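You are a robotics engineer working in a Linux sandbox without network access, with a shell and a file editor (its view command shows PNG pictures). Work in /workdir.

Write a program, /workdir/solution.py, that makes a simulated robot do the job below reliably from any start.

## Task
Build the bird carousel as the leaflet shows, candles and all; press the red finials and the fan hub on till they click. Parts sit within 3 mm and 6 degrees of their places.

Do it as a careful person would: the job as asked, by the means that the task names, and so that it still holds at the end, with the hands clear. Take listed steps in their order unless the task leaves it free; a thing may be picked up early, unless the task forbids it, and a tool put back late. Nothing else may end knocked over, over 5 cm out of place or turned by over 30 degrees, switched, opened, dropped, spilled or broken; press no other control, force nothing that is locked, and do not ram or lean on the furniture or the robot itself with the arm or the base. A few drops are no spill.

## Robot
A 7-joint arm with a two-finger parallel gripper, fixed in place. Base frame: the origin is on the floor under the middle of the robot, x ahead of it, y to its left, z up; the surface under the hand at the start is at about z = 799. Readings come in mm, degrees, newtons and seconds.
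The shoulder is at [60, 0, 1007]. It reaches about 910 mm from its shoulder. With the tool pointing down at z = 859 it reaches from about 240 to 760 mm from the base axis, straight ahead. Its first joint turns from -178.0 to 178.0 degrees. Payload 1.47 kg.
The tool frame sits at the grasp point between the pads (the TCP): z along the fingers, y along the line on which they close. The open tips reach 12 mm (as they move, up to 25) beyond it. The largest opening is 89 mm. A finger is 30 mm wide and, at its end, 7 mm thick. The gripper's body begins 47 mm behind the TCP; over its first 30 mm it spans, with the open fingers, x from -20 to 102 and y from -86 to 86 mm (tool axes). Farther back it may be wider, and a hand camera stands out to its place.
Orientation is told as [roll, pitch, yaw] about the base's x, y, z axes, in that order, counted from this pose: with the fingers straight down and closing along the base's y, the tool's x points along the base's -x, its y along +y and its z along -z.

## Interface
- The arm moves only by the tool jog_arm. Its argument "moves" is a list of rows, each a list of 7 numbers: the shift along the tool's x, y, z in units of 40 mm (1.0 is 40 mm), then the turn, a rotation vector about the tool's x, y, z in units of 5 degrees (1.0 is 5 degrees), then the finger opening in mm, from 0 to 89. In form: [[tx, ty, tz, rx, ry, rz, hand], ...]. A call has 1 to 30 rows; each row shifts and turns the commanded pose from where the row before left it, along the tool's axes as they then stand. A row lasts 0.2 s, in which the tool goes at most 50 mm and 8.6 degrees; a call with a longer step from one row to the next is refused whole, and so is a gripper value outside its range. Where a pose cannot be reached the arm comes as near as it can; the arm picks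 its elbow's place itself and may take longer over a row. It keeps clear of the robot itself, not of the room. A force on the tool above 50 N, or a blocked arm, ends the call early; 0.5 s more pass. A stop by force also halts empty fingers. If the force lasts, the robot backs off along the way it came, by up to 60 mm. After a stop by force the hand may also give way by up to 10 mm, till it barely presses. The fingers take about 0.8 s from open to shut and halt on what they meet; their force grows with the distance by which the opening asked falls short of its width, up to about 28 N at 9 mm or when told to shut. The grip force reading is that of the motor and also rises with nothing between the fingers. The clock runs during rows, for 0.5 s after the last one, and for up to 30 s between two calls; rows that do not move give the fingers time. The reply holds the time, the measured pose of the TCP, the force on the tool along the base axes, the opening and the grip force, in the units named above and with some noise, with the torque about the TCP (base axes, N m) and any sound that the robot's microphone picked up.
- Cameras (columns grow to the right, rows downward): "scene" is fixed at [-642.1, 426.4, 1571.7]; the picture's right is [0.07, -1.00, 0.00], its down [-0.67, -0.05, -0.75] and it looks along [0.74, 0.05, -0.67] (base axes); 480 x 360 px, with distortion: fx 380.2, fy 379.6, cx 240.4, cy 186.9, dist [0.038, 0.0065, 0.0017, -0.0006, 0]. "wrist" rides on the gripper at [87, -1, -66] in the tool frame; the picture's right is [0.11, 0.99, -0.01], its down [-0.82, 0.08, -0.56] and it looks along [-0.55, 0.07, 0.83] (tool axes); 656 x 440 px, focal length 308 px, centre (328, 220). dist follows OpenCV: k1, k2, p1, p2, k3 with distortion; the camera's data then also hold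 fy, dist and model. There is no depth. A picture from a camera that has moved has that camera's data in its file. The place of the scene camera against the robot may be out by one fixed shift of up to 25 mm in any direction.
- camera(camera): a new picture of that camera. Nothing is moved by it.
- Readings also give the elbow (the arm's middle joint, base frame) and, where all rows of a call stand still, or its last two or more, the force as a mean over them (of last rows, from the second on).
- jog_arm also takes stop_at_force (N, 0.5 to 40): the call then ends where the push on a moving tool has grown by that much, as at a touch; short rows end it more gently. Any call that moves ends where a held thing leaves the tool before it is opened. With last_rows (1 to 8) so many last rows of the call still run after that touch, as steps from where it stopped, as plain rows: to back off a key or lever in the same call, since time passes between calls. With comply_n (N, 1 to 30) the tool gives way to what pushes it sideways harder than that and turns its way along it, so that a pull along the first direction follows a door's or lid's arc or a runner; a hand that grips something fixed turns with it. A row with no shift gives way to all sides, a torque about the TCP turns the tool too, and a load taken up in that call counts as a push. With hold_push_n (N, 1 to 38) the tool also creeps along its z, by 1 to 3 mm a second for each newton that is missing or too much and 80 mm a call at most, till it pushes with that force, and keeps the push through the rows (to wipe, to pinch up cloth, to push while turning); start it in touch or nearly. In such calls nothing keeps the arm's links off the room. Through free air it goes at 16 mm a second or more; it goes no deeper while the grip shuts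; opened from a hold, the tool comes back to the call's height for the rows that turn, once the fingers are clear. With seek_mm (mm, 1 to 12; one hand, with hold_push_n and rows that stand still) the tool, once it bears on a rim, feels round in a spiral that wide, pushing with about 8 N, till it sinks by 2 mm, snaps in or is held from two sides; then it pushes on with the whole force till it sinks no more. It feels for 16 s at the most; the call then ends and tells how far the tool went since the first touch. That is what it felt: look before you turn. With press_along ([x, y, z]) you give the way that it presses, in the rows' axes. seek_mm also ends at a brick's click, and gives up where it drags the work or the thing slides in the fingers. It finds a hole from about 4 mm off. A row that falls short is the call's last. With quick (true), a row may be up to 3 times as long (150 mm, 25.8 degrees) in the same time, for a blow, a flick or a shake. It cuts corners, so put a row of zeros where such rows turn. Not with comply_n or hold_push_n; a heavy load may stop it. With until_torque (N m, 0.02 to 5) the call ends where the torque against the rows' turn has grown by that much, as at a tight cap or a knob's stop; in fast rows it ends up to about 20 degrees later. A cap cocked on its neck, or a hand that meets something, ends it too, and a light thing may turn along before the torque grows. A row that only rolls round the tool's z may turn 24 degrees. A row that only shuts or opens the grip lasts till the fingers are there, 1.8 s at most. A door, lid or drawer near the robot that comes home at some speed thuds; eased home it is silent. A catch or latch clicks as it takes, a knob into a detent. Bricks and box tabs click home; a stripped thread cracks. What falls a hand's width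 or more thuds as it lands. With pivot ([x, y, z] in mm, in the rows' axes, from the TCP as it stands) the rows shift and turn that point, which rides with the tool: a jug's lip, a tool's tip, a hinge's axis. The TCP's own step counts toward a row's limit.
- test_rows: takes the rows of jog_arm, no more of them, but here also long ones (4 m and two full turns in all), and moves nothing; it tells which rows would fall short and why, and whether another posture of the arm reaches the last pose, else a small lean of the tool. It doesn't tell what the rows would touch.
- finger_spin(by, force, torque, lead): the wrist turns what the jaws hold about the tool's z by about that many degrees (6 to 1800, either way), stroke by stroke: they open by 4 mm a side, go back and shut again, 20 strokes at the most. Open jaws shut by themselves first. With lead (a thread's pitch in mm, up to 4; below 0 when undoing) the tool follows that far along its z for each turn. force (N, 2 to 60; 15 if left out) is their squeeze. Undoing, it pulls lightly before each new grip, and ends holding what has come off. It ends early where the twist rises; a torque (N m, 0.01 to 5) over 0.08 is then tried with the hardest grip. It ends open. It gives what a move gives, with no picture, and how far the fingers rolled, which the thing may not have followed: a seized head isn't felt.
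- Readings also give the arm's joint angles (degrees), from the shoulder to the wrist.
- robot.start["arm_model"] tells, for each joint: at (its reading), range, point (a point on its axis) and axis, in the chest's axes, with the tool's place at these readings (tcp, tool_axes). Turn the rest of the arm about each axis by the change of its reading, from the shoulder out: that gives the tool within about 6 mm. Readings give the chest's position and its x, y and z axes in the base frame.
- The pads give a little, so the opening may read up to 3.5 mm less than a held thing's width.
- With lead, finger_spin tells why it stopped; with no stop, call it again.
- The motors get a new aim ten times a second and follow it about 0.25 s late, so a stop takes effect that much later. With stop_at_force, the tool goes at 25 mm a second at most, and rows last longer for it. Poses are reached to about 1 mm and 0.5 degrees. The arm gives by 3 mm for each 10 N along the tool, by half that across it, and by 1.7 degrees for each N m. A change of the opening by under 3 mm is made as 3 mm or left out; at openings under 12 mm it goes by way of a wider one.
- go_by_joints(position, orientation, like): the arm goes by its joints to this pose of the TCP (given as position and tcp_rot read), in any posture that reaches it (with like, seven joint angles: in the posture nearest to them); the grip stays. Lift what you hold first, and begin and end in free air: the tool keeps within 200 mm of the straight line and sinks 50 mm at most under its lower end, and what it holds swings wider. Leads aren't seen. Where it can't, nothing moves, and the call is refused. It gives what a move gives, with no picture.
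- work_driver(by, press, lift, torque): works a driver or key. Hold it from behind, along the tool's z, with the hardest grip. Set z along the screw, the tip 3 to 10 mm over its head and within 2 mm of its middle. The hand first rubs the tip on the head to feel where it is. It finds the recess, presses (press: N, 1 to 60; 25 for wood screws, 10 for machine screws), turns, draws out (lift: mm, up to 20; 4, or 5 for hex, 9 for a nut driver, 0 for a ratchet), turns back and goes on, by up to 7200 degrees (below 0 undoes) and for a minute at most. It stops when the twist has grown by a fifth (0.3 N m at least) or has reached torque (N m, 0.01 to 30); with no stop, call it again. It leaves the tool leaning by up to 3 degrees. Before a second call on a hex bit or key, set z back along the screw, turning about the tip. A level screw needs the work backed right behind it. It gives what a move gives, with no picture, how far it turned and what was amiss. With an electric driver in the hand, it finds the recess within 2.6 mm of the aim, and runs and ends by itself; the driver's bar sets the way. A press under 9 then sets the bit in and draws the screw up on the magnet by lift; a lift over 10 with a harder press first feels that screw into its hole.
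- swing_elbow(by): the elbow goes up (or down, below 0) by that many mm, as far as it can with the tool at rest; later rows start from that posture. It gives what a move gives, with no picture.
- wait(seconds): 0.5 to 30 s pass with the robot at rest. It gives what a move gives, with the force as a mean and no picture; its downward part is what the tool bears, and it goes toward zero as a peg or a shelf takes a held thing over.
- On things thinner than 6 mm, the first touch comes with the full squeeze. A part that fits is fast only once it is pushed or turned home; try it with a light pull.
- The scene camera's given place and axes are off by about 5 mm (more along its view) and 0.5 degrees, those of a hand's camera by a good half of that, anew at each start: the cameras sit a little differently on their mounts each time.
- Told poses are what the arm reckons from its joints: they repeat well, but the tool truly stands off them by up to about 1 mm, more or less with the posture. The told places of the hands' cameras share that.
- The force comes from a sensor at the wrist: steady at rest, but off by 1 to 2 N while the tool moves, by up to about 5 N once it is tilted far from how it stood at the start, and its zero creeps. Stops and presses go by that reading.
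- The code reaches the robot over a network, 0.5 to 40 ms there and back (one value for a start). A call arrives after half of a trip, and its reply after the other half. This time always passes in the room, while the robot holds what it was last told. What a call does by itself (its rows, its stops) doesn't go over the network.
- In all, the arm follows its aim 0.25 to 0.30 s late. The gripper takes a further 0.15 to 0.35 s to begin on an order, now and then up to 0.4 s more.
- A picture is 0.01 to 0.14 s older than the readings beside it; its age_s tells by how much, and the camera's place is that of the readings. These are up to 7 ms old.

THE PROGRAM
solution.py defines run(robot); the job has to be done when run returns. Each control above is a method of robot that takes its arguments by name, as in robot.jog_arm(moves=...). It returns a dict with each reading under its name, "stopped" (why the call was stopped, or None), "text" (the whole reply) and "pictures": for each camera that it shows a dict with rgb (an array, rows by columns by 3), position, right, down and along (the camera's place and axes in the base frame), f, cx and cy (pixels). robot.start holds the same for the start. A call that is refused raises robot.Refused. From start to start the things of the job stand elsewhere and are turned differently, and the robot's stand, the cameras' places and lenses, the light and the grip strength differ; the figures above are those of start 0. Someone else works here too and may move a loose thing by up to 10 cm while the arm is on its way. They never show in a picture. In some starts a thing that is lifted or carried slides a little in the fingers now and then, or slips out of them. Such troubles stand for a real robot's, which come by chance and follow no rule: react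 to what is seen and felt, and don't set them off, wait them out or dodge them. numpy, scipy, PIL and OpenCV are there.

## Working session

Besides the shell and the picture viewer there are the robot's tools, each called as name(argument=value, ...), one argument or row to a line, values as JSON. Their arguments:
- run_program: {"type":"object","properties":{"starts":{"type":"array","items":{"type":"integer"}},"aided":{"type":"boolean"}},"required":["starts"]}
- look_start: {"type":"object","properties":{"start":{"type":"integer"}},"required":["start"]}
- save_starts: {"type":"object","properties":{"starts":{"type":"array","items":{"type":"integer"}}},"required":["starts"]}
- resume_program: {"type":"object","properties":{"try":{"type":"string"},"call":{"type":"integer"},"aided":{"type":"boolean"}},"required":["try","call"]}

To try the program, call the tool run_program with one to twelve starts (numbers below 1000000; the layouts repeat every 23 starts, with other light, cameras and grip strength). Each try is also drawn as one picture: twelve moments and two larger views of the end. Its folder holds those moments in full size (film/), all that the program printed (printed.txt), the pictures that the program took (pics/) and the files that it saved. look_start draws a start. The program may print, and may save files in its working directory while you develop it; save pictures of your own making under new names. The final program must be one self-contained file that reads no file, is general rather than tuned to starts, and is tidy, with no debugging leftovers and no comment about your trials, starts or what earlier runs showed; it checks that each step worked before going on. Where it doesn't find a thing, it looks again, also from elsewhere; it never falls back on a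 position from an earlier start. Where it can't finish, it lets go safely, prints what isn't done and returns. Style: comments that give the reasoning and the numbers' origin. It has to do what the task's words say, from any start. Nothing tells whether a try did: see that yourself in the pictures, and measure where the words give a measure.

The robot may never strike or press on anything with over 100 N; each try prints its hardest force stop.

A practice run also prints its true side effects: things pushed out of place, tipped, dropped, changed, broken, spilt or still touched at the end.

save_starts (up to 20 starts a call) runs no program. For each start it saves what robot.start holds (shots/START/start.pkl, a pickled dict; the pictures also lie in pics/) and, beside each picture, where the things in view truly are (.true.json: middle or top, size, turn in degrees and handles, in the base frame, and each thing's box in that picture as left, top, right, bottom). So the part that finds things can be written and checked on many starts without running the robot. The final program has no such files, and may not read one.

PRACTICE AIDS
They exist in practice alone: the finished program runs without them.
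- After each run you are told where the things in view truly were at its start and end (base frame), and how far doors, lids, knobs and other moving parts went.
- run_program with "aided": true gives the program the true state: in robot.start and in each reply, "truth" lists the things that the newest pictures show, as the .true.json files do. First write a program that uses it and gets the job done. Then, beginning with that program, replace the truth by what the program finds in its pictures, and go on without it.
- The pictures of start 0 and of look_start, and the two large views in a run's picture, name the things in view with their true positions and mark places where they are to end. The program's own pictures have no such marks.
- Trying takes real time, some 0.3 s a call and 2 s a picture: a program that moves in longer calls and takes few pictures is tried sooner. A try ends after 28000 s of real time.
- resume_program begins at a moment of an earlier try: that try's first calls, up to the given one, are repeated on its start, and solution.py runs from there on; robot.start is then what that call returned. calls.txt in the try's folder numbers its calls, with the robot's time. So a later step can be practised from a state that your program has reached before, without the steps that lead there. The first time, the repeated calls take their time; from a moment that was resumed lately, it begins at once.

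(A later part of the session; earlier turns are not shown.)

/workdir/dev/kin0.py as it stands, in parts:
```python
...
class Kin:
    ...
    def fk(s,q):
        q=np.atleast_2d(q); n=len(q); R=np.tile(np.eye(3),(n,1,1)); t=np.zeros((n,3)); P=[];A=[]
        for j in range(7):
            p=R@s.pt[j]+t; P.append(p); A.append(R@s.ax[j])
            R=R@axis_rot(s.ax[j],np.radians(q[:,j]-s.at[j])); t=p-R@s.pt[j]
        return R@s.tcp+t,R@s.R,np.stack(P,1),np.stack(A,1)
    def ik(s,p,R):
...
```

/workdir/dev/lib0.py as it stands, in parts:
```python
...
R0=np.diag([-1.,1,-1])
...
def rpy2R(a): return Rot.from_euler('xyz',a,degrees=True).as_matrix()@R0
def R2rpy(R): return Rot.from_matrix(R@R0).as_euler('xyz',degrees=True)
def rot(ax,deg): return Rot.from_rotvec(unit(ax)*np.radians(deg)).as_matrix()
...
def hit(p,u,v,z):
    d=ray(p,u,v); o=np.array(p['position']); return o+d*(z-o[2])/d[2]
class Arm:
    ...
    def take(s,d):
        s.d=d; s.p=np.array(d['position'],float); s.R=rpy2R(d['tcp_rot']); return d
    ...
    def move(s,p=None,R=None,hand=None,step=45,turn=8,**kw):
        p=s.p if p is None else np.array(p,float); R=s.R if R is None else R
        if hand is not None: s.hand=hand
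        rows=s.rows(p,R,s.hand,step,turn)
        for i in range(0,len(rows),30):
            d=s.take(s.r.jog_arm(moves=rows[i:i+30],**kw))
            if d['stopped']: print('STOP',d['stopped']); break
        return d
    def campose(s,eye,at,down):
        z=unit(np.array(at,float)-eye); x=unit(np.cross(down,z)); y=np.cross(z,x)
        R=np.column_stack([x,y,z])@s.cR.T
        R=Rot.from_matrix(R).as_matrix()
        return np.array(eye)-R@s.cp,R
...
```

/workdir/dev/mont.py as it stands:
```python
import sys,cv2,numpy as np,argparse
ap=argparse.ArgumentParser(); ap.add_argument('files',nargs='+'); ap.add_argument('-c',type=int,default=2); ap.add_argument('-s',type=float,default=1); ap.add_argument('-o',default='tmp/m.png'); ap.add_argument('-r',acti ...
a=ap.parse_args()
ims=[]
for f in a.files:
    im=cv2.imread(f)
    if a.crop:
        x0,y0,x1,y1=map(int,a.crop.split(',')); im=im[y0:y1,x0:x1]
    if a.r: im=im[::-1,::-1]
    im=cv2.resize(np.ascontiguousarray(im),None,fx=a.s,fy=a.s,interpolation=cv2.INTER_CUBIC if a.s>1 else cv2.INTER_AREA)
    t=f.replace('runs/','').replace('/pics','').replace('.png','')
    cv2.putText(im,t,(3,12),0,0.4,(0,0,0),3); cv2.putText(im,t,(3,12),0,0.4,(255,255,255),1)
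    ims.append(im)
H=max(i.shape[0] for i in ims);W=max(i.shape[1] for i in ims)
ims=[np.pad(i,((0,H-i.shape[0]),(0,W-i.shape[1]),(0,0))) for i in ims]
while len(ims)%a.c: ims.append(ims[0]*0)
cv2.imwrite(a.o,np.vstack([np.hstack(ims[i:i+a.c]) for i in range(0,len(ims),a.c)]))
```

run_program(
  starts=[0,1,2,3],
  aided=true,
)

```text
start 0: the program ran to its end; ended at 20 s after 23 calls; force stops 0; side effects: none; picture: runs/006_start0/film.png
truly, at the start (base frame, mm): carousel turntable middle [662.0, 262.0, 869.0], turned 67.0 degrees; little blue bird middle [595.0, 49.0, 817.0], turned 48.0 degrees; little blue bird middle [497.0, -47.0, 817.0], turned -32.0 degrees; turned pillar middle [495.0, 187.0, 863.0], turned -178.0 degrees; turned pillar middle [525.0, 154.0, 863.0], turned -35.0 degrees; bridge bar middle [371.0, 41.0, 804.0], turned -43.0 degrees; fan vane middle [22.0, 454.0, 819.0], turned 138.0 degrees; fan vane middle [67.0, 504.0, 819.0], turned 138.0 degrees; fan vane middle [112.0, 554.0, 819.0], turned 138.0 degrees; fan vane middle [77.0, 362.0, 814.0], turned 0.0 degrees; fan vane middle [146.0, 434.0, 819.0], turned -42.0 degrees; fan vane middle [223.0, 432.0, 805.0], turned 61.0 degrees; little red candle middle [462.0, 158.0, 830.0], turned -119.0 degrees; little red candle middle [492.0, 124.0, 830.0], turned 21.0 degrees; little red candle middle [521.0, 91.0, 830.0], turned 58.0 degrees; little red candle middle [555.0, 120.0, 830.0], turned 87.0 degrees
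truly, at the end (base frame, mm): carousel turntable middle [662.0, 262.0, 869.0], turned 67.0 degrees; little blue bird middle [595.0, 49.0, 817.0], turned 48.0 degrees; little blue bird middle [497.0, -47.0, 817.0], turned -32.0 degrees; turned pillar middle [495.0, 187.0, 863.0], turned -178.0 degrees; turned pillar middle [525.0, 154.0, 863.0], turned -35.0 degrees; bridge bar middle [371.0, 41.0, 804.0], turned -43.0 degrees; fan vane middle [22.0, 454.0, 819.0], turned 138.0 degrees; fan vane middle [67.0, 504.0, 819.0], turned 138.0 degrees; fan vane middle [112.0, 554.0, 819.0], turned 138.0 degrees; fan vane middle [77.0, 362.0, 814.0], turned 0.0 degrees; fan vane middle [146.0, 434.0, 819.0], turned -42.0 degrees; fan vane middle [223.0, 432.0, 805.0], turned 61.0 degrees; little red candle middle [462.0, 158.0, 830.0], turned -119.0 degrees; little red candle middle [492.0, 124.0, 830.0], turned 21.0 degrees; little red candle middle [521.0, 91.0, 830.0], turned 58.0 degrees; little red candle middle [555.0, 120.0, 830.0], turned 87.0 degrees
[  2. -58.   0. 152.  -1.  52.   9.] [2.1, -58.2, 0.2, 152.2, -0.8, 52.3, 8.6] 4.3
[-4.9, -14.8, -3.7, 125.1, -1.6, 35.5, 8.6] 20.4 16.959521770477295

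start 1: the program ran to its end; ended at 21 s after 23 calls; force stops 0; side effects: none; picture: runs/006_start1/film.png
truly, at the start (base frame, mm): carousel turntable middle [671.0, 99.0, 889.0], turned 132.0 degrees; little blue bird middle [293.0, 238.0, 828.0], turned 157.0 degrees; little blue bird middle [620.0, 288.0, 828.0], turned 114.0 degrees; turned pillar middle [548.0, 263.0, 881.0], turned -9.0 degrees; turned pillar middle [589.0, 230.0, 881.0], turned 151.0 degrees; bridge bar middle [438.0, 103.0, 813.0], turned -43.0 degrees; fan vane middle [30.0, 494.0, 814.0], turned 96.0 degrees; fan vane middle [120.0, 564.0, 830.0], turned 149.0 degrees; fan vane middle [160.0, 631.0, 830.0], turned 149.0 degrees; fan vane middle [403.0, 482.0, 819.0], turned 121.0 degrees; fan vane middle [226.0, 502.0, 830.0], turned -31.0 degrees; fan vane middle [265.0, 569.0, 830.0], turned -31.0 degrees; little red candle middle [516.0, 223.0, 843.0], turned 126.0 degrees; little red candle middle [556.0, 190.0, 843.0], turned 75.0 degrees; little red candle middle [596.0, 157.0, 843.0], turned 47.0 degrees; little red candle middle [629.0, 197.0, 843.0], turned 16.0 degrees
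truly, at the end (base frame, mm): carousel turntable middle [671.0, 99.0, 889.0], turned 132.0 degrees; little blue bird middle [293.0, 238.0, 828.0], turned 157.0 degrees; little blue bird middle [620.0, 288.0, 828.0], turned 114.0 degrees; turned pillar middle [548.0, 263.0, 881.0], turned -9.0 degrees; turned pillar middle [589.0, 230.0, 881.0], turned 151.0 degrees; bridge bar middle [438.0, 103.0, 813.0], turned -43.0 degrees; fan vane middle [30.0, 494.0, 814.0], turned 96.0 degrees; fan vane middle [120.0, 564.0, 830.0], turned 149.0 degrees; fan vane middle [160.0, 631.0, 830.0], turned 149.0 degrees; fan vane middle [403.0, 482.0, 819.0], turned 121.0 degrees; fan vane middle [226.0, 502.0, 830.0], turned -31.0 degrees; fan vane middle [265.0, 569.0, 830.0], turned -31.0 degrees; little red candle middle [516.0, 223.0, 843.0], turned 126.0 degrees; little red candle middle [556.0, 190.0, 843.0], turned 75.0 degrees; little red candle middle [596.0, 157.0, 843.0], turned 47.0 degrees; little red candle middle [629.0, 197.0, 843.0], turned 16.0 degrees
[  3. -58.   0. 151.  -8.  55.   9.] [2.6, -57.5, 0.3, 150.7, -7.4, 55.1, 8.7] 5.3
[-6.7, -14.6, -2.0, 123.3, -9.9, 39.3, 10.5] 20.7 17.41705894470215

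start 2: the program ran to its end; ended at 18 s after 23 calls; force stops 0; side effects: none; picture: runs/006_start2/film.png
truly, at the start (base frame, mm): carousel turntable middle [433.0, 293.0, 878.0], turned 84.0 degrees; little blue bird middle [535.0, -19.0, 819.0], turned 148.0 degrees; little blue bird middle [708.0, 286.0, 819.0], turned 33.0 degrees; turned pillar middle [512.0, 259.0, 866.0], turned -30.0 degrees; turned pillar middle [548.0, 230.0, 866.0], turned 67.0 degrees; bridge bar middle [362.0, 197.0, 805.0], turned -76.0 degrees; fan vane middle [24.0, 579.0, 810.0], turned -137.0 degrees; fan vane middle [129.0, 599.0, 820.0], turned 107.0 degrees; fan vane middle [196.0, 619.0, 820.0], turned 107.0 degrees; fan vane middle [93.0, 473.0, 820.0], turned -73.0 degrees; fan vane middle [160.0, 493.0, 820.0], turned -73.0 degrees; fan vane middle [227.0, 513.0, 820.0], turned -73.0 degrees; little red candle middle [482.0, 223.0, 832.0], turned -173.0 degrees; little red candle middle [518.0, 194.0, 832.0], turned -99.0 degrees; little red candle middle [555.0, 165.0, 832.0], turned 167.0 degrees; little red candle middle [584.0, 201.0, 832.0], turned 60.0 degrees
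truly, at the end (base frame, mm): carousel turntable middle [433.0, 293.0, 878.0], turned 84.0 degrees; little blue bird middle [535.0, -19.0, 819.0], turned 148.0 degrees; little blue bird middle [708.0, 286.0, 819.0], turned 33.0 degrees; turned pillar middle [512.0, 259.0, 866.0], turned -30.0 degrees; turned pillar middle [548.0, 230.0, 866.0], turned 67.0 degrees; bridge bar middle [362.0, 197.0, 805.0], turned -76.0 degrees; fan vane middle [24.0, 579.0, 810.0], turned -137.0 degrees; fan vane middle [129.0, 599.0, 820.0], turned 107.0 degrees; fan vane middle [196.0, 619.0, 820.0], turned 107.0 degrees; fan vane middle [93.0, 473.0, 820.0], turned -73.0 degrees; fan vane middle [160.0, 493.0, 820.0], turned -73.0 degrees; fan vane middle [227.0, 513.0, 820.0], turned -73.0 degrees; little red candle middle [482.0, 223.0, 832.0], turned -173.0 degrees; little red candle middle [518.0, 194.0, 832.0], turned -99.0 degrees; little red candle middle [555.0, 165.0, 832.0], turned 167.0 degrees; little red candle middle [584.0, 201.0, 832.0], turned 60.0 degrees
[ -2. -58.   0. 151.   7.  55.  -8.] [-2.0, -58.4, -0.2, 151.4, 7.2, 54.9, -7.6] 3.3
[-10.1, -15.1, -0.5, 124.2, 8.3, 38.7, -8.7] 18.5 15.850204944610596

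start 3: the program ran to its end; ended at 20 s after 23 calls; force stops 0; side effects: none; picture: runs/006_start3/film.png
truly, at the start (base frame, mm): carousel turntable middle [521.0, 258.0, 894.0], turned 28.0 degrees; little blue bird middle [391.0, 440.0, 828.0], turned 158.0 degrees; little blue bird middle [582.0, -1.0, 828.0], turned -20.0 degrees; turned pillar middle [601.0, 207.0, 881.0], turned 98.0 degrees; turned pillar middle [636.0, 169.0, 881.0], turned -34.0 degrees; bridge bar middle [424.0, 148.0, 813.0], turned -92.0 degrees; fan vane middle [229.0, 264.0, 814.0], turned -64.0 degrees; fan vane middle [140.0, 536.0, 830.0], turned 130.0 degrees; fan vane middle [200.0, 585.0, 830.0], turned 130.0 degrees; fan vane middle [158.0, 392.0, 830.0], turned -50.0 degrees; fan vane middle [218.0, 441.0, 830.0], turned -51.0 degrees; fan vane middle [278.0, 491.0, 830.0], turned -50.0 degrees; little red candle middle [563.0, 173.0, 842.0], turned 108.0 degrees; little red candle middle [598.0, 134.0, 842.0], turned 40.0 degrees; little red candle middle [632.0, 96.0, 842.0], turned 134.0 degrees; little red candle middle [671.0, 131.0, 842.0], turned 18.0 degrees
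truly, at the end (base frame, mm): carousel turntable middle [521.0, 258.0, 894.0], turned 28.0 degrees; little blue bird middle [391.0, 440.0, 828.0], turned 158.0 degrees; little blue bird middle [582.0, -1.0, 828.0], turned -20.0 degrees; turned pillar middle [601.0, 207.0, 881.0], turned 98.0 degrees; turned pillar middle [636.0, 169.0, 881.0], turned -34.0 degrees; bridge bar middle [424.0, 148.0, 813.0], turned -92.0 degrees; fan vane middle [229.0, 264.0, 814.0], turned -64.0 degrees; fan vane middle [140.0, 536.0, 830.0], turned 130.0 degrees; fan vane middle [200.0, 585.0, 830.0], turned 130.0 degrees; fan vane middle [158.0, 392.0, 830.0], turned -50.0 degrees; fan vane middle [218.0, 441.0, 830.0], turned -51.0 degrees; fan vane middle [278.0, 491.0, 830.0], turned -50.0 degrees; little red candle middle [563.0, 173.0, 842.0], turned 108.0 degrees; little red candle middle [598.0, 134.0, 842.0], turned 40.0 degrees; little red candle middle [632.0, 96.0, 842.0], turned 134.0 degrees; little red candle middle [671.0, 131.0, 842.0], turned 18.0 degrees
[  4. -56.   0. 148.  -4.  59.  11.] [4.1, -56.4, -0.3, 148.7, -4.3, 59.0, 10.8] 4.4
[-5.1, -14.0, -3.1, 121.3, -3.9, 44.0, 9.5] 20.1 16.93081307411194
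```

```bash
cd /workdir; ls runs runs/*_start1
```

```text
runs:
003_start9
004_start0
005_start0
006_start0
006_start1
006_start2
006_start3

runs/006_start1:
calls.txt
film
film.png
pics
printed.txt
solution.py
survey.pkl
```

```bash
cd /workdir; python3 dev/mont.py -c 3 $(ls runs/006_start2/pics/*wrist.png | tail -11)
```

```text
(no output)
```

View /workdir/tmp/m.png

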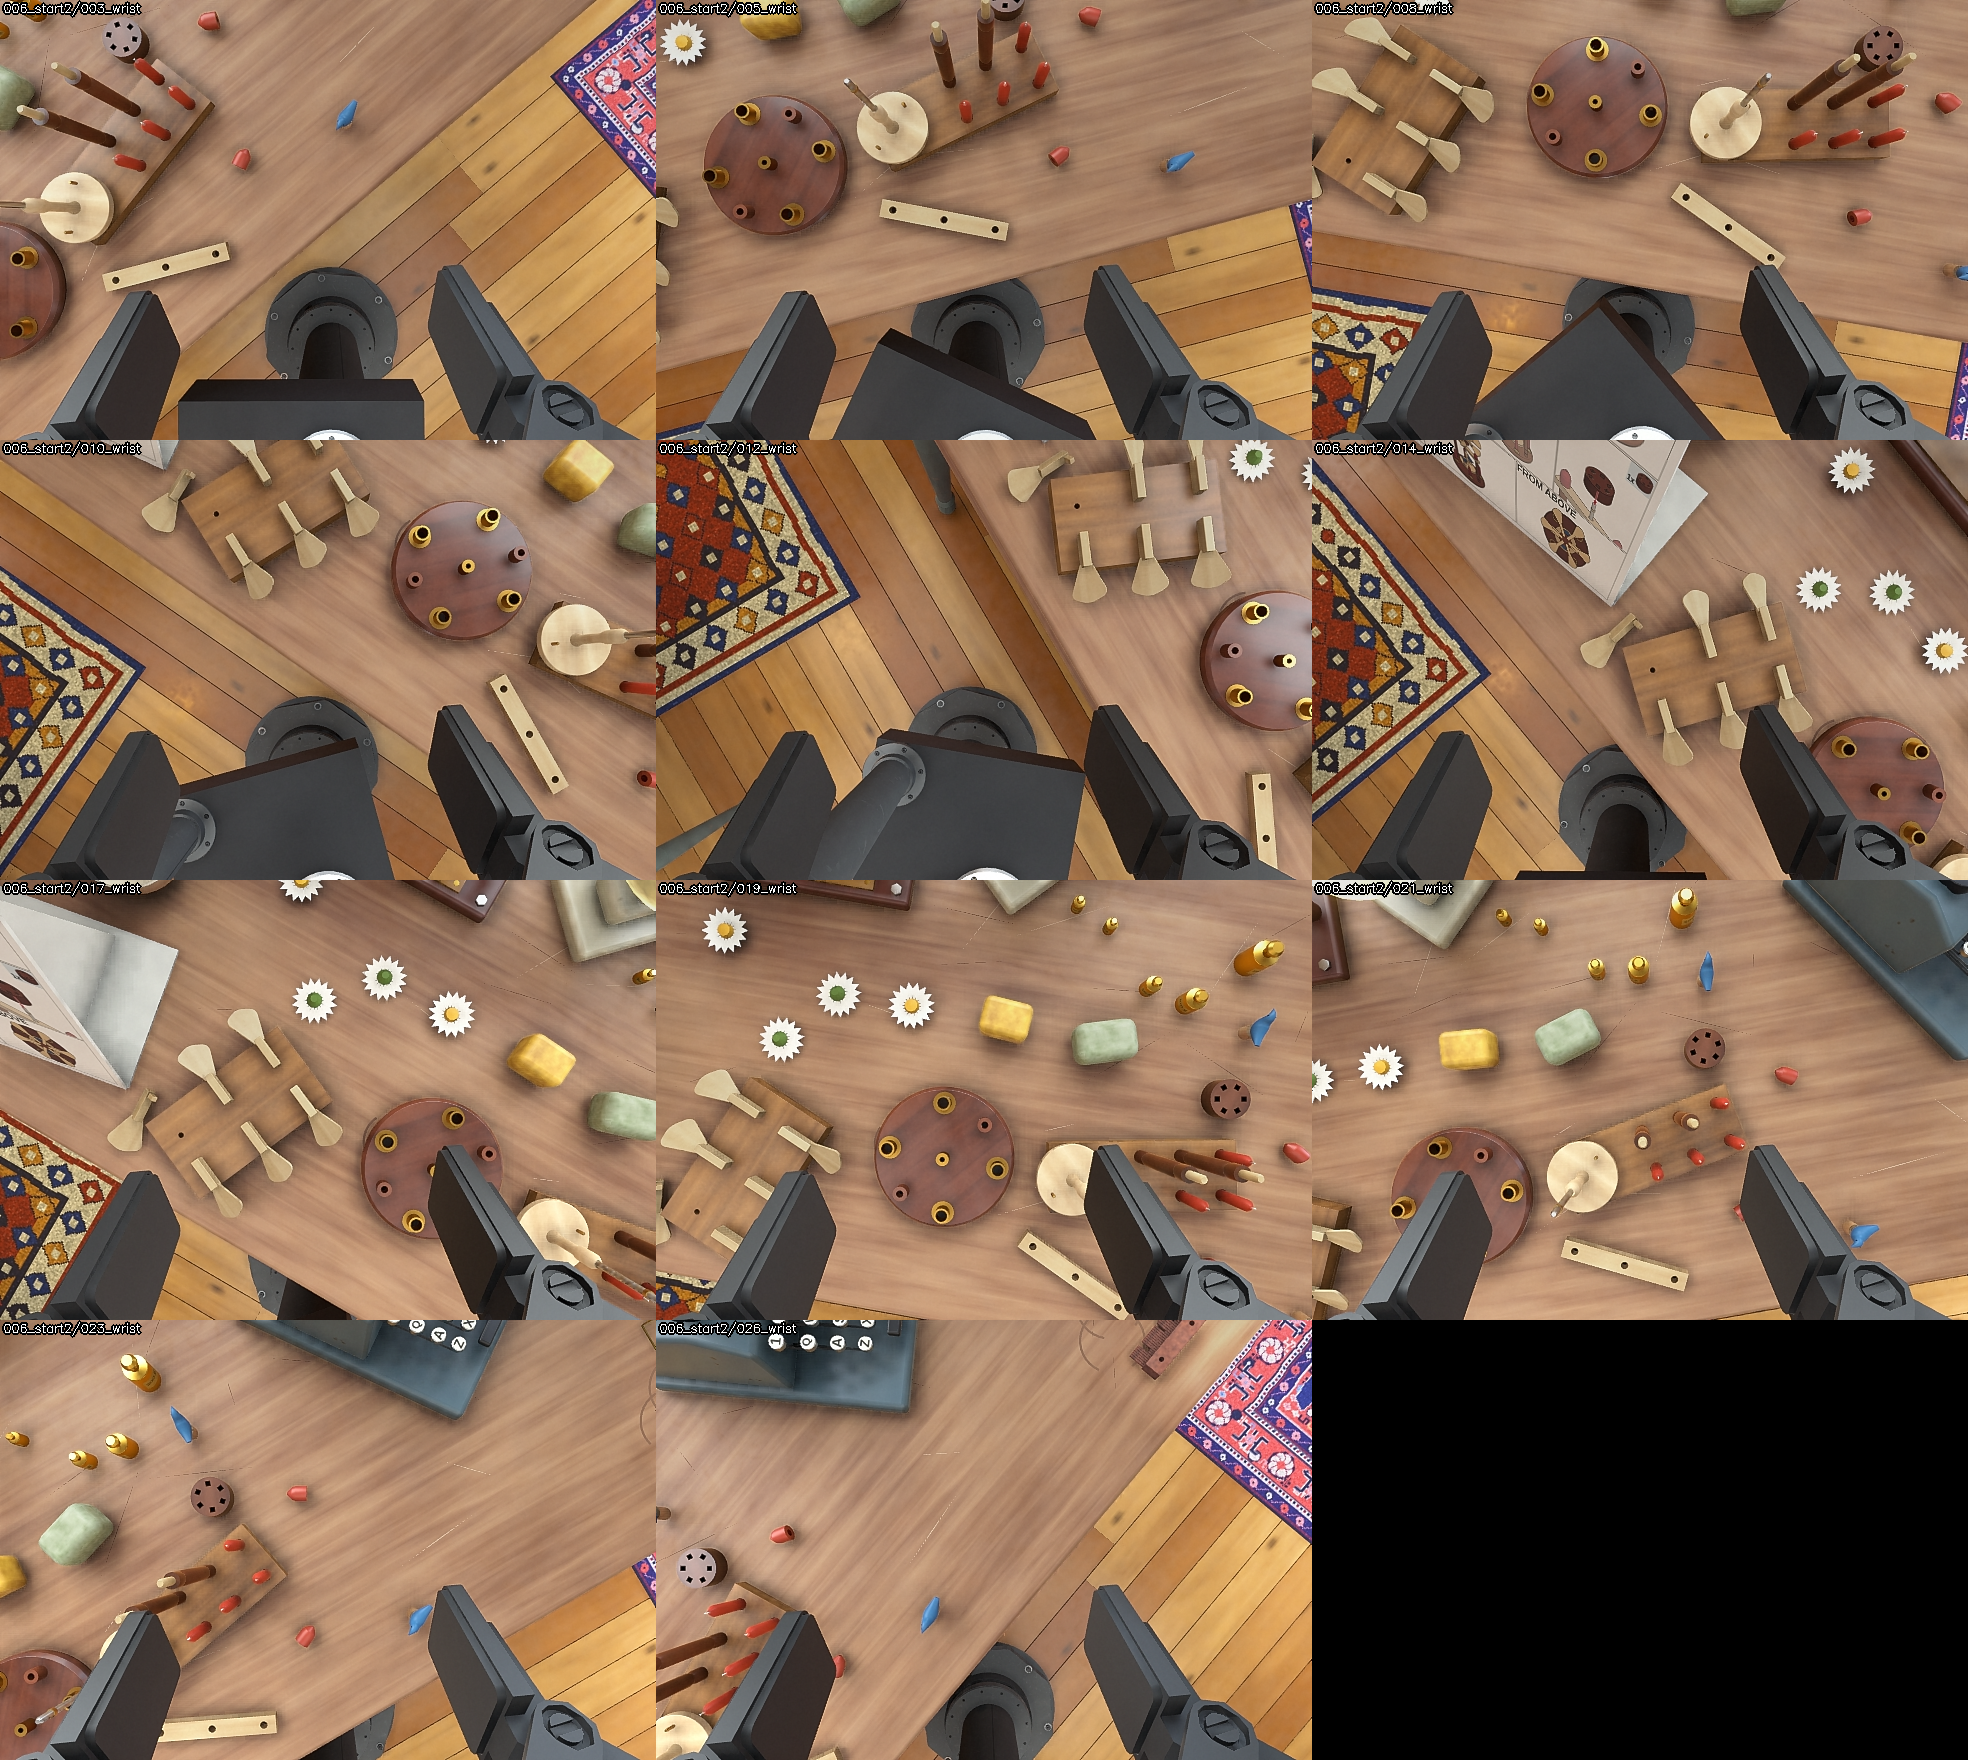

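```bash
cd /workdir; python3 - <<'E'
import pickle,sys
sys.path.insert(0,'dev')
from lib0 import *
for s in (0,2):
    L=pickle.load(open(f'runs/006_start{s}/survey.pkl','rb'))
    th={}
    for l in L:
        for t in l['truth']: th[(t['name'],tuple(t.get('centre',[0])))]=t
    print(s)
    for t in th.values():
        if t['name'] not in('fan vane','little red candle','turned pillar','little blue bird'): print('  ',list(t.values()))
for s in range(23):
    d=pickle.load(open(f'shots/{s}/start.pkl','rb')); w=d['pictures']['wrist']; R=rpy2R(d['tcp_rot'])
    print(s,(R.T@(w['position']-d['position'])).round(1),(R.T@w['along']).round(2),(R.T@w['right']).round(2),w['f'])
E
```

```text
0
   ['carousel turntable', [662.0, 262.0, 869.0], [78.0, 78.0, 141.0], 67.0, 0, [799.0, 940.0]]
   ['bridge bar', [371.0, 41.0, 804.0], [147.0, 21.0, 10.0], -43.0, 0, [799.0, 809.0]]
   ['red finial', [370.0, 154.0, 808.0], [18.0, 18.0, 21.0], -136.0, 90, [799.0, 817.0]]
   ['red finial', [434.0, -52.0, 808.0], [18.0, 18.0, 21.0], -7.0, 90, [799.0, 817.0]]
2
   ['carousel turntable', [433.0, 293.0, 878.0], [81.0, 81.0, 146.0], 84.0, 0, [805.0, 951.0]]
   ['bridge bar', [362.0, 197.0, 805.0], [153.0, 21.0, 11.0], -76.0, 0, [800.0, 811.0]]
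   ['red finial', [491.0, 104.0, 809.0], [18.0, 18.0, 22.0], 153.0, 90, [800.0, 818.0]]
0 [ 86.5   0.8 -66.8] [-0.55  0.07  0.83] [ 0.11  0.99 -0.01] 308.5
1 [ 85.7  -2.6 -65.7] [-0.54 -0.05  0.84] [0.04 1.   0.08] 301.7
2 [ 88.3   6.1 -65.6] [-0.54  0.05  0.84] [-0.03  1.   -0.09] 325.6
3 [ 88.7   1.9 -68.5] [-0.48  0.02  0.88] [0.09 1.   0.03] 273.9
4 [ 83.9   6.8 -67.4] [-0.52  0.05  0.85] [-0.02  1.   -0.07] 323.5
5 [ 82.4   6.8 -64.7] [-0.44  0.07  0.9 ] [ 0.1   0.99 -0.02] 331.0
6 [ 90.7  -0.7 -65.7] [-0.46  0.05  0.89] [-0.03  1.   -0.07] 291.3
7 [ 92.2   2.1 -67.3] [-0.54 -0.02  0.84] [0.01 1.   0.03] 262.5
8 [ 83.1  -2.1 -63.8] [-0.54 -0.04  0.84] [-0.05  1.    0.02] 310.7
9 [ 88.4  -1.3 -64.6] [-0.58  0.03  0.81] [ 0.03  1.   -0.02] 325.0
10 [ 86.8   6.5 -69.2] [-0.44 -0.02  0.9 ] [-0.09  1.   -0.02] 298.4
11 [ 90.6  -2.  -68.6] [-0.53  0.03  0.85] [0.1  0.99 0.03] 263.8
12 [ 89.7  -1.1 -68.6] [-0.58  0.05  0.81] [ 0.    1.   -0.06] 297.2
13 [ 84.9   0.2 -68.5] [-0.46 -0.01  0.89] [0.07 1.   0.05] 265.0
14 [ 91.7  -3.1 -68.6] [-0.5   0.01  0.87] [0.09 0.99 0.04] 305.8
15 [ 91.   -4.5 -63.7] [-0.45  0.05  0.89] [ 0.05  1.   -0.03] 286.3
16 [ 86.3   2.7 -64.1] [-0.46 -0.05  0.89] [-0.05  1.    0.02] 310.6
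17 [ 90.2   4.  -65.9] [-0.48 -0.04  0.88] [-0.05  1.    0.01] 311.2
18 [ 85.6   4.9 -64.4] [-0.54 -0.07  0.84] [0.01 1.   0.09] 273.1
19 [ 90.5   4.6 -66. ] [-0.55 -0.05  0.83] [0.05 0.99 0.09] 313.5
20 [ 91.   -0.3 -66.7] [-0.55 -0.04  0.83] [-0.04  1.    0.02] 287.7
21 [ 90.1   0.1 -70.3] [-0.51 -0.01  0.86] [0.03 1.   0.03] 262.3
22 [ 84.4   6.8 -69.6] [-0.57 -0.03  0.82] [-0.1   0.99 -0.03] 304.5
```

```bash
cd /workdir; python3 - <<'E'
import json,sys
sys.path.insert(0,'dev')
from lib0 import *
print(hit(json.load(open('runs/006_start2/pics/008_wrist.json')),283,101,824))
E
cat dev/lib0.py dev/kin0.py > solution.py; cat >> solution.py <<'E'
import pickle,time
def run(robot):
    t0=time.time()
    a=Arm(robot); k=Kin(robot.start); log=[]; out=open('log.txt','w')
    def P(*x): print(*x,file=out,flush=True)
    s0=a.p[0]>300
    B=np.array([258,273,822.]) if s0 else np.array([314,384,824.])
    def snap(tag):
        d=robot.camera(camera='wrist')
        log.append(dict(tag=tag,read={x:y for x,y in a.d.items() if x not in('pictures','truth')},pic=d['pictures']['wrist']))
    def gj(p,R):
        q,e=k.ik(p,R); a.take(robot.go_by_joints(position=p.tolist(),orientation=R2rpy(R).tolist(),like=q.tolist()))
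    az0=np.degrees(np.arctan2(B[1],B[0]-60))+180
    for i,(az,el,dist) in enumerate([(-150,60,190),(-100,50,170),(-50,65,160),(0,50,170),(0,85,180),(0,60,280),(50,65,160),(100,50,170),(150,60,190),(90,80,200),(-90,80,200)]):
        az=np.radians(az+az0); el=np.radians(el)
        h=np.array([np.cos(az),np.sin(az),0]); d=h*np.cos(el)-[0,0,np.sin(el)]
        p,R=a.campose(B-d*dist,B,h+[0,0,1])
        if i==0: gj(p+[0,0,100],R)
        a.move(p,R); P(i,(a.p-p).round(1),a.d['joint angles'],a.d['time'],(k.fk(a.d['joint angles'])[0][0]-a.p).round(1),a.d['ft_force'])
        a.take(robot.wait(seconds=0.5)); P('   ',(a.p-p).round(1),a.d['time'])
        snap('cal')
    # small moves
    R=rot([0,0,1],az0)@R0; F=np.array([170,290,880.]) if s0 else np.array([250,270,880.])
    a.move(F,R)
    for i in range(6):
        P('corr',(a.p-F).round(2),Rot.from_matrix(R@a.R.T).as_rotvec(degrees=True).round(2),a.d['time']); a.move(F,R)
    for i in range(4):
        a.move(); P('zero',(a.p-F).round(2),Rot.from_matrix(R@a.R.T).as_rotvec(degrees=True).round(2))
    for st in (0.2,0.2,0.2,0.2,-0.2,-0.2,-0.2,0.5,0.5,-0.5,-0.5,2,-2,10,-10):
        p0=a.p; a.move(a.p+[st,0,0]); P('step',st,(a.p-p0).round(2))
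    for hand in (89,70,50,30,15,8,0):
        a.move(F-[0,0,45],R,hand=hand); a.move(hand=hand); snap('f%d'%hand)
        P('hand',hand,a.d['finger_gap'],a.d['finger_force'],a.d['time'],a.p)
        a.move(a.p-[0,0,30],step=1,stop_at_force=3); P(a.d['stopped'],a.p,a.d['ft_force'],a.d['time'])
        a.take(robot.wait(seconds=0.5)); P('  ',a.p,a.d['ft_force'])
        for j in range(2):
            a.move(a.p-[0,0,1]); P('  ',a.p,a.d['ft_force'])
    pickle.dump(log,open('cal.pkl','wb')); print(time.time()-t0)
E
```

```text
[338.56067561 413.19506244 824.        ]
```

```bash
cd /workdir; sed -i 's/\[314,384,824.\]/[338,413,824.]/; s/\[170,290,880.\]/[355,385,880.]/; s/\[250,270,880.\]/[250,295,880.]/' solution.py
```

```text
(no output)
```

run_program(
  starts=[0,2],
  aided=true,
)

```text
start 0: the program ran to its end; ended at 120 s after 109 calls; force stops 0; side effects: none; picture: runs/007_start0/film.png
truly, at the start (base frame, mm): carousel turntable middle [662.0, 262.0, 869.0], turned 67.0 degrees; little blue bird middle [595.0, 49.0, 817.0], turned 48.0 degrees; little blue bird middle [497.0, -47.0, 817.0], turned -32.0 degrees; turned pillar middle [495.0, 187.0, 863.0], turned -178.0 degrees; turned pillar middle [525.0, 154.0, 863.0], turned -35.0 degrees; bridge bar middle [371.0, 41.0, 804.0], turned -43.0 degrees; fan vane middle [22.0, 454.0, 819.0], turned 138.0 degrees; fan vane middle [67.0, 504.0, 819.0], turned 138.0 degrees; fan vane middle [112.0, 554.0, 819.0], turned 138.0 degrees; fan vane middle [77.0, 362.0, 814.0], turned 0.0 degrees; fan vane middle [146.0, 434.0, 819.0], turned -42.0 degrees; fan vane middle [223.0, 432.0, 805.0], turned 61.0 degrees; little red candle middle [462.0, 158.0, 830.0], turned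 -119.0 degrees; little red candle middle [492.0, 124.0, 830.0], turned 21.0 degrees; little red candle middle [521.0, 91.0, 830.0], turned 58.0 degrees; little red candle middle [555.0, 120.0, 830.0], turned 87.0 degrees
truly, at the end (base frame, mm): carousel turntable middle [662.0, 262.0, 869.0], turned 67.0 degrees; little blue bird middle [595.0, 49.0, 817.0], turned 48.0 degrees; turned pillar middle [495.0, 187.0, 863.0], turned -178.0 degrees; turned pillar middle [525.0, 154.0, 863.0], turned -35.0 degrees; bridge bar middle [371.0, 41.0, 804.0], turned -43.0 degrees; fan vane middle [22.0, 454.0, 819.0], turned 138.0 degrees; fan vane middle [67.0, 504.0, 819.0], turned 138.0 degrees; fan vane middle [112.0, 554.0, 819.0], turned 138.0 degrees; fan vane middle [77.0, 362.0, 814.0], turned 0.0 degrees; fan vane middle [146.0, 434.0, 819.0], turned -42.0 degrees; fan vane middle [223.0, 432.0, 805.0], turned 61.0 degrees; little red candle middle [462.0, 158.0, 830.0], turned -119.0 degrees; little red candle middle [492.0, 124.0, 830.0], turned 21.0 degrees; little red candle middle [521.0, 91.0, 830.0], turned 58.0 degrees; little red candle middle [555.0, 120.0, 830.0], turned 87.0 degrees; red finial middle [370.0, 154.0, 808.0], turned -136.0 degrees
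STOP stopped in row 26: the force on the tool changed by as much as was asked; the commanded pose now lies on the row's line, as far along as the tool got
STOP stopped in row 17: the force on the tool changed by as much as was asked; the commanded pose now lies on the row's line, as far along as the tool got
STOP stopped in row 14: the force on the tool changed by as much as was asked; the commanded pose now lies on the row's line, as far along as the tool got
STOP stopped in row 11: the force on the tool changed by as much as was asked; the commanded pose now lies on the row's line, as far along as the tool got
STOP stopped in row 11: the force on the tool changed by as much as was asked; the commanded pose now lies on the row's line, as far along as the tool got
STOP stopped in row 12: the force on the tool changed by as much as was asked; the commanded pose now lies on the row's line, as far along as the tool got
STOP stopped in row 12: the force on the tool changed by as much as was asked; the commanded pose now lies on the row's line, as far along as the tool got
80.66497278213501

start 2: the program ran to its end; ended at 112 s after 109 calls; force stops 0; side effects: carousel base is still touched; picture: runs/007_start2/film.png
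truly, at the start (base frame, mm): carousel turntable middle [433.0, 293.0, 878.0], turned 84.0 degrees; little blue bird middle [535.0, -19.0, 819.0], turned 148.0 degrees; little blue bird middle [708.0, 286.0, 819.0], turned 33.0 degrees; turned pillar middle [512.0, 259.0, 866.0], turned -30.0 degrees; turned pillar middle [548.0, 230.0, 866.0], turned 67.0 degrees; bridge bar middle [362.0, 197.0, 805.0], turned -76.0 degrees; fan vane middle [24.0, 579.0, 810.0], turned -137.0 degrees; fan vane middle [129.0, 599.0, 820.0], turned 107.0 degrees; fan vane middle [196.0, 619.0, 820.0], turned 107.0 degrees; fan vane middle [93.0, 473.0, 820.0], turned -73.0 degrees; fan vane middle [160.0, 493.0, 820.0], turned -73.0 degrees; fan vane middle [227.0, 513.0, 820.0], turned -73.0 degrees; little red candle middle [482.0, 223.0, 832.0], turned -173.0 degrees; little red candle middle [518.0, 194.0, 832.0], turned -99.0 degrees; little red candle middle [555.0, 165.0, 832.0], turned 167.0 degrees; little red candle middle [584.0, 201.0, 832.0], turned 60.0 degrees
truly, at the end (base frame, mm): carousel turntable middle [433.0, 293.0, 878.0], turned 84.0 degrees; turned pillar middle [512.0, 259.0, 866.0], turned -30.0 degrees; turned pillar middle [548.0, 230.0, 866.0], turned 67.0 degrees; bridge bar middle [362.0, 197.0, 805.0], turned -76.0 degrees; fan vane middle [24.0, 579.0, 810.0], turned -137.0 degrees; fan vane middle [129.0, 599.0, 820.0], turned 107.0 degrees; fan vane middle [196.0, 619.0, 820.0], turned 107.0 degrees; fan vane middle [93.0, 473.0, 820.0], turned -73.0 degrees; fan vane middle [160.0, 493.0, 820.0], turned -73.0 degrees; fan vane middle [227.0, 513.0, 820.0], turned -73.0 degrees; little red candle middle [482.0, 223.0, 832.0], turned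 -173.0 degrees; carousel base middle [331.0, 405.0, 815.0], turned -2.0 degrees; daisy head middle [421.0, 570.0, 807.0], turned 102.0 degrees; vane board middle [144.0, 546.0, 809.0], turned -73.0 degrees; daisy head middle [362.0, 640.0, 807.0], turned 77.0 degrees; daisy head middle [273.0, 643.0, 807.0], turned -10.0 degrees
STOP stopped in row 18: the force on the tool changed by as much as was asked; the commanded pose now lies on the row's line, as far along as the tool got
STOP stopped in row 2: the held thing left the tool; the commanded pose is now the measured one
STOP stopped in row 2: the force on the tool changed by as much as was asked; the commanded pose now lies on the row's line, as far along as the tool got
STOP stopped in row 1: the held thing left the tool; the commanded pose is now the measured one
STOP stopped in row 3: the force on the tool changed by as much as was asked; the commanded pose now lies on the row's line, as far along as the tool got
STOP stopped in row 4: the force on the tool changed by as much as was asked; the commanded pose now lies on the row's line, as far along as the tool got
STOP stopped in row 4: the force on the tool changed by as much as was asked; the commanded pose now lies on the row's line, as far along as the tool got
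85.97042894363403
```

```bash
cd /workdir; cat runs/007_start0/log.txt | cut -c1-220;  python3 dev/mont.py -c 4 -s 0.7 $(ls runs/007_start0/pics/*wrist.png | tail -12)
```

```text
0 [ 0.7  0.1 -0. ] [51.4, -20.8, 1.4, 146.1, -2.7, 57.9, 156.3] 7.5 [-0.2  0.1  0.2] [-0.2, 0.3, -0.1]
    [ 0.7 -0.1 -0. ] 8.6
1 [0.8 0.4 0.1] [61.1, -19.7, -13.2, 149.3, 2.3, 48.8, 99.1] 10.5 [-0.2 -0.1  0.1] [0.0, 0.1, 0.0]
    [0.8 0.3 0.3] 11.5
2 [-0.4 -0.1 -0.2] [66.0, -22.6, -6.5, 154.4, -14.1, 43.6, 71.7] 13.5 [0.2 0.  0.2] [0.0, 0.0, -0.2]
    [-0.5 -0.3 -0.4] 14.5
3 [0.2 0.4 0.4] [77.3, -13.1, -21.1, 141.3, -4.9, 56.9, 11.8] 16.5 [-0.5 -0.  -0.3] [-0.1, -0.3, -0.2]
    [0.2 0.4 0.4] 17.5
4 [-0.3  0.4 -0.4] [64.1, -50.3, -14.9, 178.1, -24.2, 23.8, 23.5] 19.1 [ 0.4 -0.2  0.3] [0.2, -0.5, 0.0]
    [-0.3  0.3 -0.6] 20.1
5 [-0.4 -0.6  0. ] [77.5, -19.3, -19.9, 132.0, -7.2, 62.6, 13.6] 21.5 [ 0.6 -0.5 -0.3] [0.0, 0.0, -0.2]
    [-0.2 -1.   0.1] 22.6
6 [-0.1  0.1  0.6] [85.1, -31.4, -35.9, 156.7, -14.6, 45.4, -35.5] 24.5 [ 0.1  0.1 -0. ] [0.1, -0.4, 0.0]
    [-0.3  0.4  0.2] 25.6
7 [ 0.4 -0.   0.5] [95.2, -27.9, -34.2, 151.3, -26.1, 55.4, -68.1] 27.5 [-0.1  0.5  0.3] [0.0, 0.0, -0.3]
    [ 0.  -0.2 -0.1] 28.6
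8 [ 0.8  0.3 -0. ] [105.8, -35.1, -49.0, 146.4, -26.6, 64.6, -121.9] 30.5 [-0.4 -0.1 -0.2] [-0.1, -0.1, -0.4]
    [ 0.6  0.  -0.4] 31.6
9 [-0.8  0.1  1.4] [94.6, -34.6, -53.8, 146.1, -4.2, 59.9, -88.2] 33.7 [ 0.  -0.2 -0.6] [0.1, -0.2, -0.1]
    [-0.7  0.2  1.4] 34.8
10 [ 0.3 -0.1 -0.5] [16.1, -26.6, 51.0, 143.5, -4.0, 57.4, 107.8] 39.9 [0.1 0.  0.1] [-0.4, -0.1, -0.5]
    [ 0.6  0.1 -0.6] 41.0
corr [ 0.1 -0.4 -0.6] [ 0.02 -0.14 -0.15] 44.1
corr [-0.2  0.6  0.9] [-0.06 -0.08 -0.05] 44.9
corr [ 0.  -0.5  0. ] [-0.06 -0.08 -0.05] 45.7
corr [-0.2 -0.5  0. ] [-0.07  0.42  0.45] 46.4
corr [0.1 0.7 0.2] [-0.06 -0.08 -0.05] 47.2
corr [ 0.1 -0.4 -1.2] [-0.06 -0.08 -0.05] 48.0
zero [0.2 0.5 0.9] [-0.06 -0.08 -0.05]
zero [0.2 0.5 1. ] [-0.06 -0.08 -0.05]
zero [0.2 0.5 1. ] [-0.06 -0.08 -0.05]
zero [0.2 0.5 1. ] [-0.06 -0.08 -0.05]
step 0.2 [0. 0. 0.]
step 0.2 [0. 0. 0.]
step 0.2 [0. 0. 0.]
step 0.2 [ 1.2 -1.2 -0.1]
step -0.2 [-0.1  0.1  0. ]
step -0.2 [-1.4  1.2  0.1]
step -0.2 [ 0.1 -0.1  0. ]
step 0.5 [0. 0. 0.]
step 0.5 [1.2 0.  0.2]
step -0.5 [-0.1  0.1  0. ]
step -0.5 [-0.9 -0.2 -0.2]
step 2 [ 2.   0.2 -0.1]
step -2 [-2.4  0.   0.2]
step 10 [10.4 -0.8 -0.1]
step -10 [-9.4  0.1 -0.1]
hand 89 88.8 0.0 65.0 [354.  385.1 834.7]
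stopped in row 26: the force on the tool changed by as much as was asked; the commanded pose now lies on the row's line, as far along as the tool got [355.2 385.1 811.5] [0.3, -0.4, -0.1] 70.6
   [355.1 385.2 811.6] [0.1, -0.2, -0.2]
   [355.3 385.3 811.4] [0.1, -0.6, 1.8]
   [354.9 385.5 811.2] [0.5, -0.8, 3.6]
hand 70 70.0 0.1 75.2 [354.  384.1 833.2]
stopped in row 17: the force on the tool changed by as much as was asked; the commanded pose now lies on the row's line, as far along as the tool got [355.1 384.8 817.8] [0.5, 0.2, 0.3] 79.2
   [355.  384.8 817.8] [0.6, 0.2, 0.5]
   [355.  384.7 817.8] [-0.1, -0.7, 2.4]
   [355.  384.8 817.7] [-1.0, -1.5, 4.5]
hand 50 50.0 0.0 83.8 [355.  384.9 832.7]
stopped in row 14: the force on the tool changed by as much as was asked; the commanded pose now lies on the row's line, as far along as the tool got [354.7 385.  821.9] [0.1, -0.3, 0.1] 87.3
   [354.8 385.2 821.9] [0.2, -0.3, -0.4]
   [354.9 385.3 821.9] [-0.2, -0.7, 1.9]
   [354.9 385.3 821.9] [-0.8, -1.6, 4.7]
hand 30 30.0 0.1 91.9 [354.8 384.4 832.5]
stopped in row 11: the force on the tool changed by as much as was asked; the commanded pose now lies on the row's line, as far along as the tool got [354.8 384.8 824. ] [0.1, -0.3, -0.1] 94.7
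   [354.8 384.9 824. ] [0.3, 0.0, -0.3]
   [354.9 385.  823.9] [-0.1, -0.7, 1.9]
   [354.9 385.  823.9] [-0.2, 0.4, 3.4]
hand 15 14.8 0.1 99.3 [354.5 384.5 832.8]
stopped in row 11: the force on the tool changed by as much as was asked; the commanded pose now lies on the row's line, as far along as the tool got [354.6 384.8 824.3] [0.2, 0.0, -0.1] 102.0
   [354.6 384.9 824.3] [0.3, -0.1, -0.1]
   [354.8 384.5 824.3] [0.2, 1.1, 1.7]
   [354.8 384.4 824.3] [-1.0, -0.7, 4.5]
hand 8 8.0 0.0 106.6 [354.6 385.2 833.3]
stopped in row 12: the force on the tool changed by as much as was asked; the commanded pose now lies on the row's line, as far along as the tool got [355.  384.5 824.1] [0.1, -0.1, 0.1] 109.6
   [355.  384.6 824.1] [0.3, -0.1, -0.2]
   [355.1 384.7 824. ] [-0.2, -0.7, 2.1]
   [355.1 384.7 824. ] [-1.0, -1.7, 4.5]
hand 0 0.0 20.2 114.2 [355.  384.9 833.4]
stopped in row 12: the force on the tool changed by as much as was asked; the commanded pose now lies on the row's line, as far along as the tool got [355.  385.5 823.4] [0.2, -0.3, 0.1] 117.1
   [355.1 385.5 823.4] [0.2, -0.2, 0.0]
   [355.1 385.6 823.4] [-0.1, -0.5, 2.2]
   [355.1 385.6 823.4] [-0.8, -1.6, 4.5]
```

View /workdir/tmp/m.png

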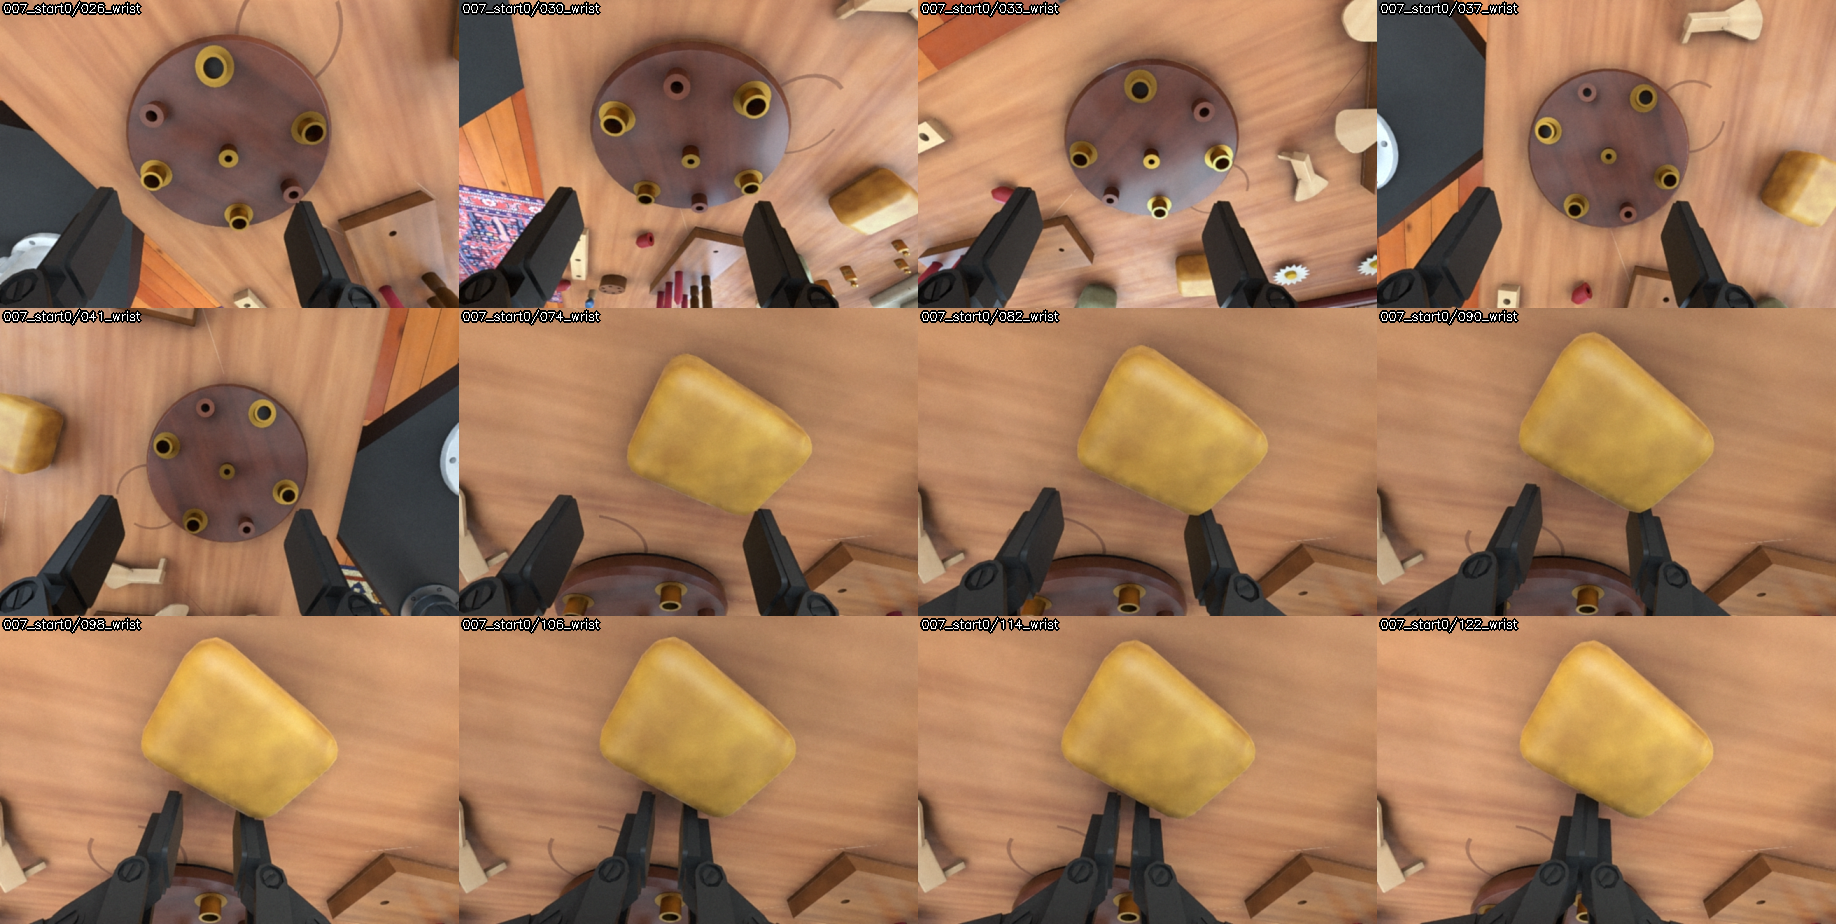

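```bash
cd /workdir; grep -A1 "^hand" runs/007_start2/log.txt | sed 's/: the force.*got//' | head -8; grep -n "F=" solution.py
cat dev/lib0.py dev/kin0.py > solution.py; cat >> solution.py <<'E'
import pickle,time
def run(robot):
    t0=time.time()
    a=Arm(robot); k=Kin(robot.start); log=[]; out=open('log.txt','w')
    def P(*x): print(*x,file=out,flush=True)
    def gj(p,R):
        q,e=k.ik(p,R); a.take(robot.go_by_joints(position=p.tolist(),orientation=R2rpy(R).tolist(),like=q.tolist()))
    R=rot([0,0,1],230)@R0; F=np.array([355,385,980.])
    gj(F,R); c=F.copy()
    def rep(tag): P(tag,(c-F).round(2),(a.p-c).round(2),Rot.from_matrix(a.R@R.T).as_rotvec(degrees=True).round(2),a.d['joint angles'],a.d['time'])
    def jog(*ds,**kw):
        nonlocal c
        rows=[[*map(float,R.T@np.array(d)/40),0,0,0,89] for d in ds]; c=c+np.sum(ds,0)
        a.take(robot.jog_arm(moves=rows,**kw))
    rep('gj')
    for i in range(10): jog([0.3,0,0]); rep('+x')
    for i in range(10): jog([-0.3,0,0]); rep('-x')
    for d in ([10,0,0],[-10,0,0],[0,10,0],[0,0,10],[0,0,10],[5,5,5],[5,-5,5],[2,-2,2],[-2,2,2]):
        jog(d,-np.array(d)); rep('out+back %s'%d)
    for i in range(6): jog([0.3,0,0],stop_at_force=5); rep('+x saf')
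    for i in range(6): jog([-0.3,0,0],comply_n=5); rep('-x comply')
    for i in range(6): jog([0,0,-1]); rep('-z')
    for i in range(4): jog([0,0,-2],[0,0,-2],stop_at_force=5); rep('-z saf')
    jog(*[[0,0,0]]*10); rep('still')
    print(time.time()-t0)
E
```

```text
hand 89 88.8 0.1 60.0 [322.7 418.  924.1]
None [321.3 419.  894.2] [0.4, 0.7, 0.6] 66.6
--
hand 70 69.9 0.0 71.2 [320.5 417.5 892. ]
None [320.9 418.3 862.2] [0.1, 0.7, 0.5] 77.7
--
hand 50 50.1 0.0 82.3 [320.7 417.4 860.1]
stopped in row 18 [321.6 418.  845.8] [-0.1, 0.8, 0.8] 86.4
90:    R=rot([0,0,1],az0)@R0; F=np.array([355,385,880.]) if s0 else np.array([250,295,880.])
```

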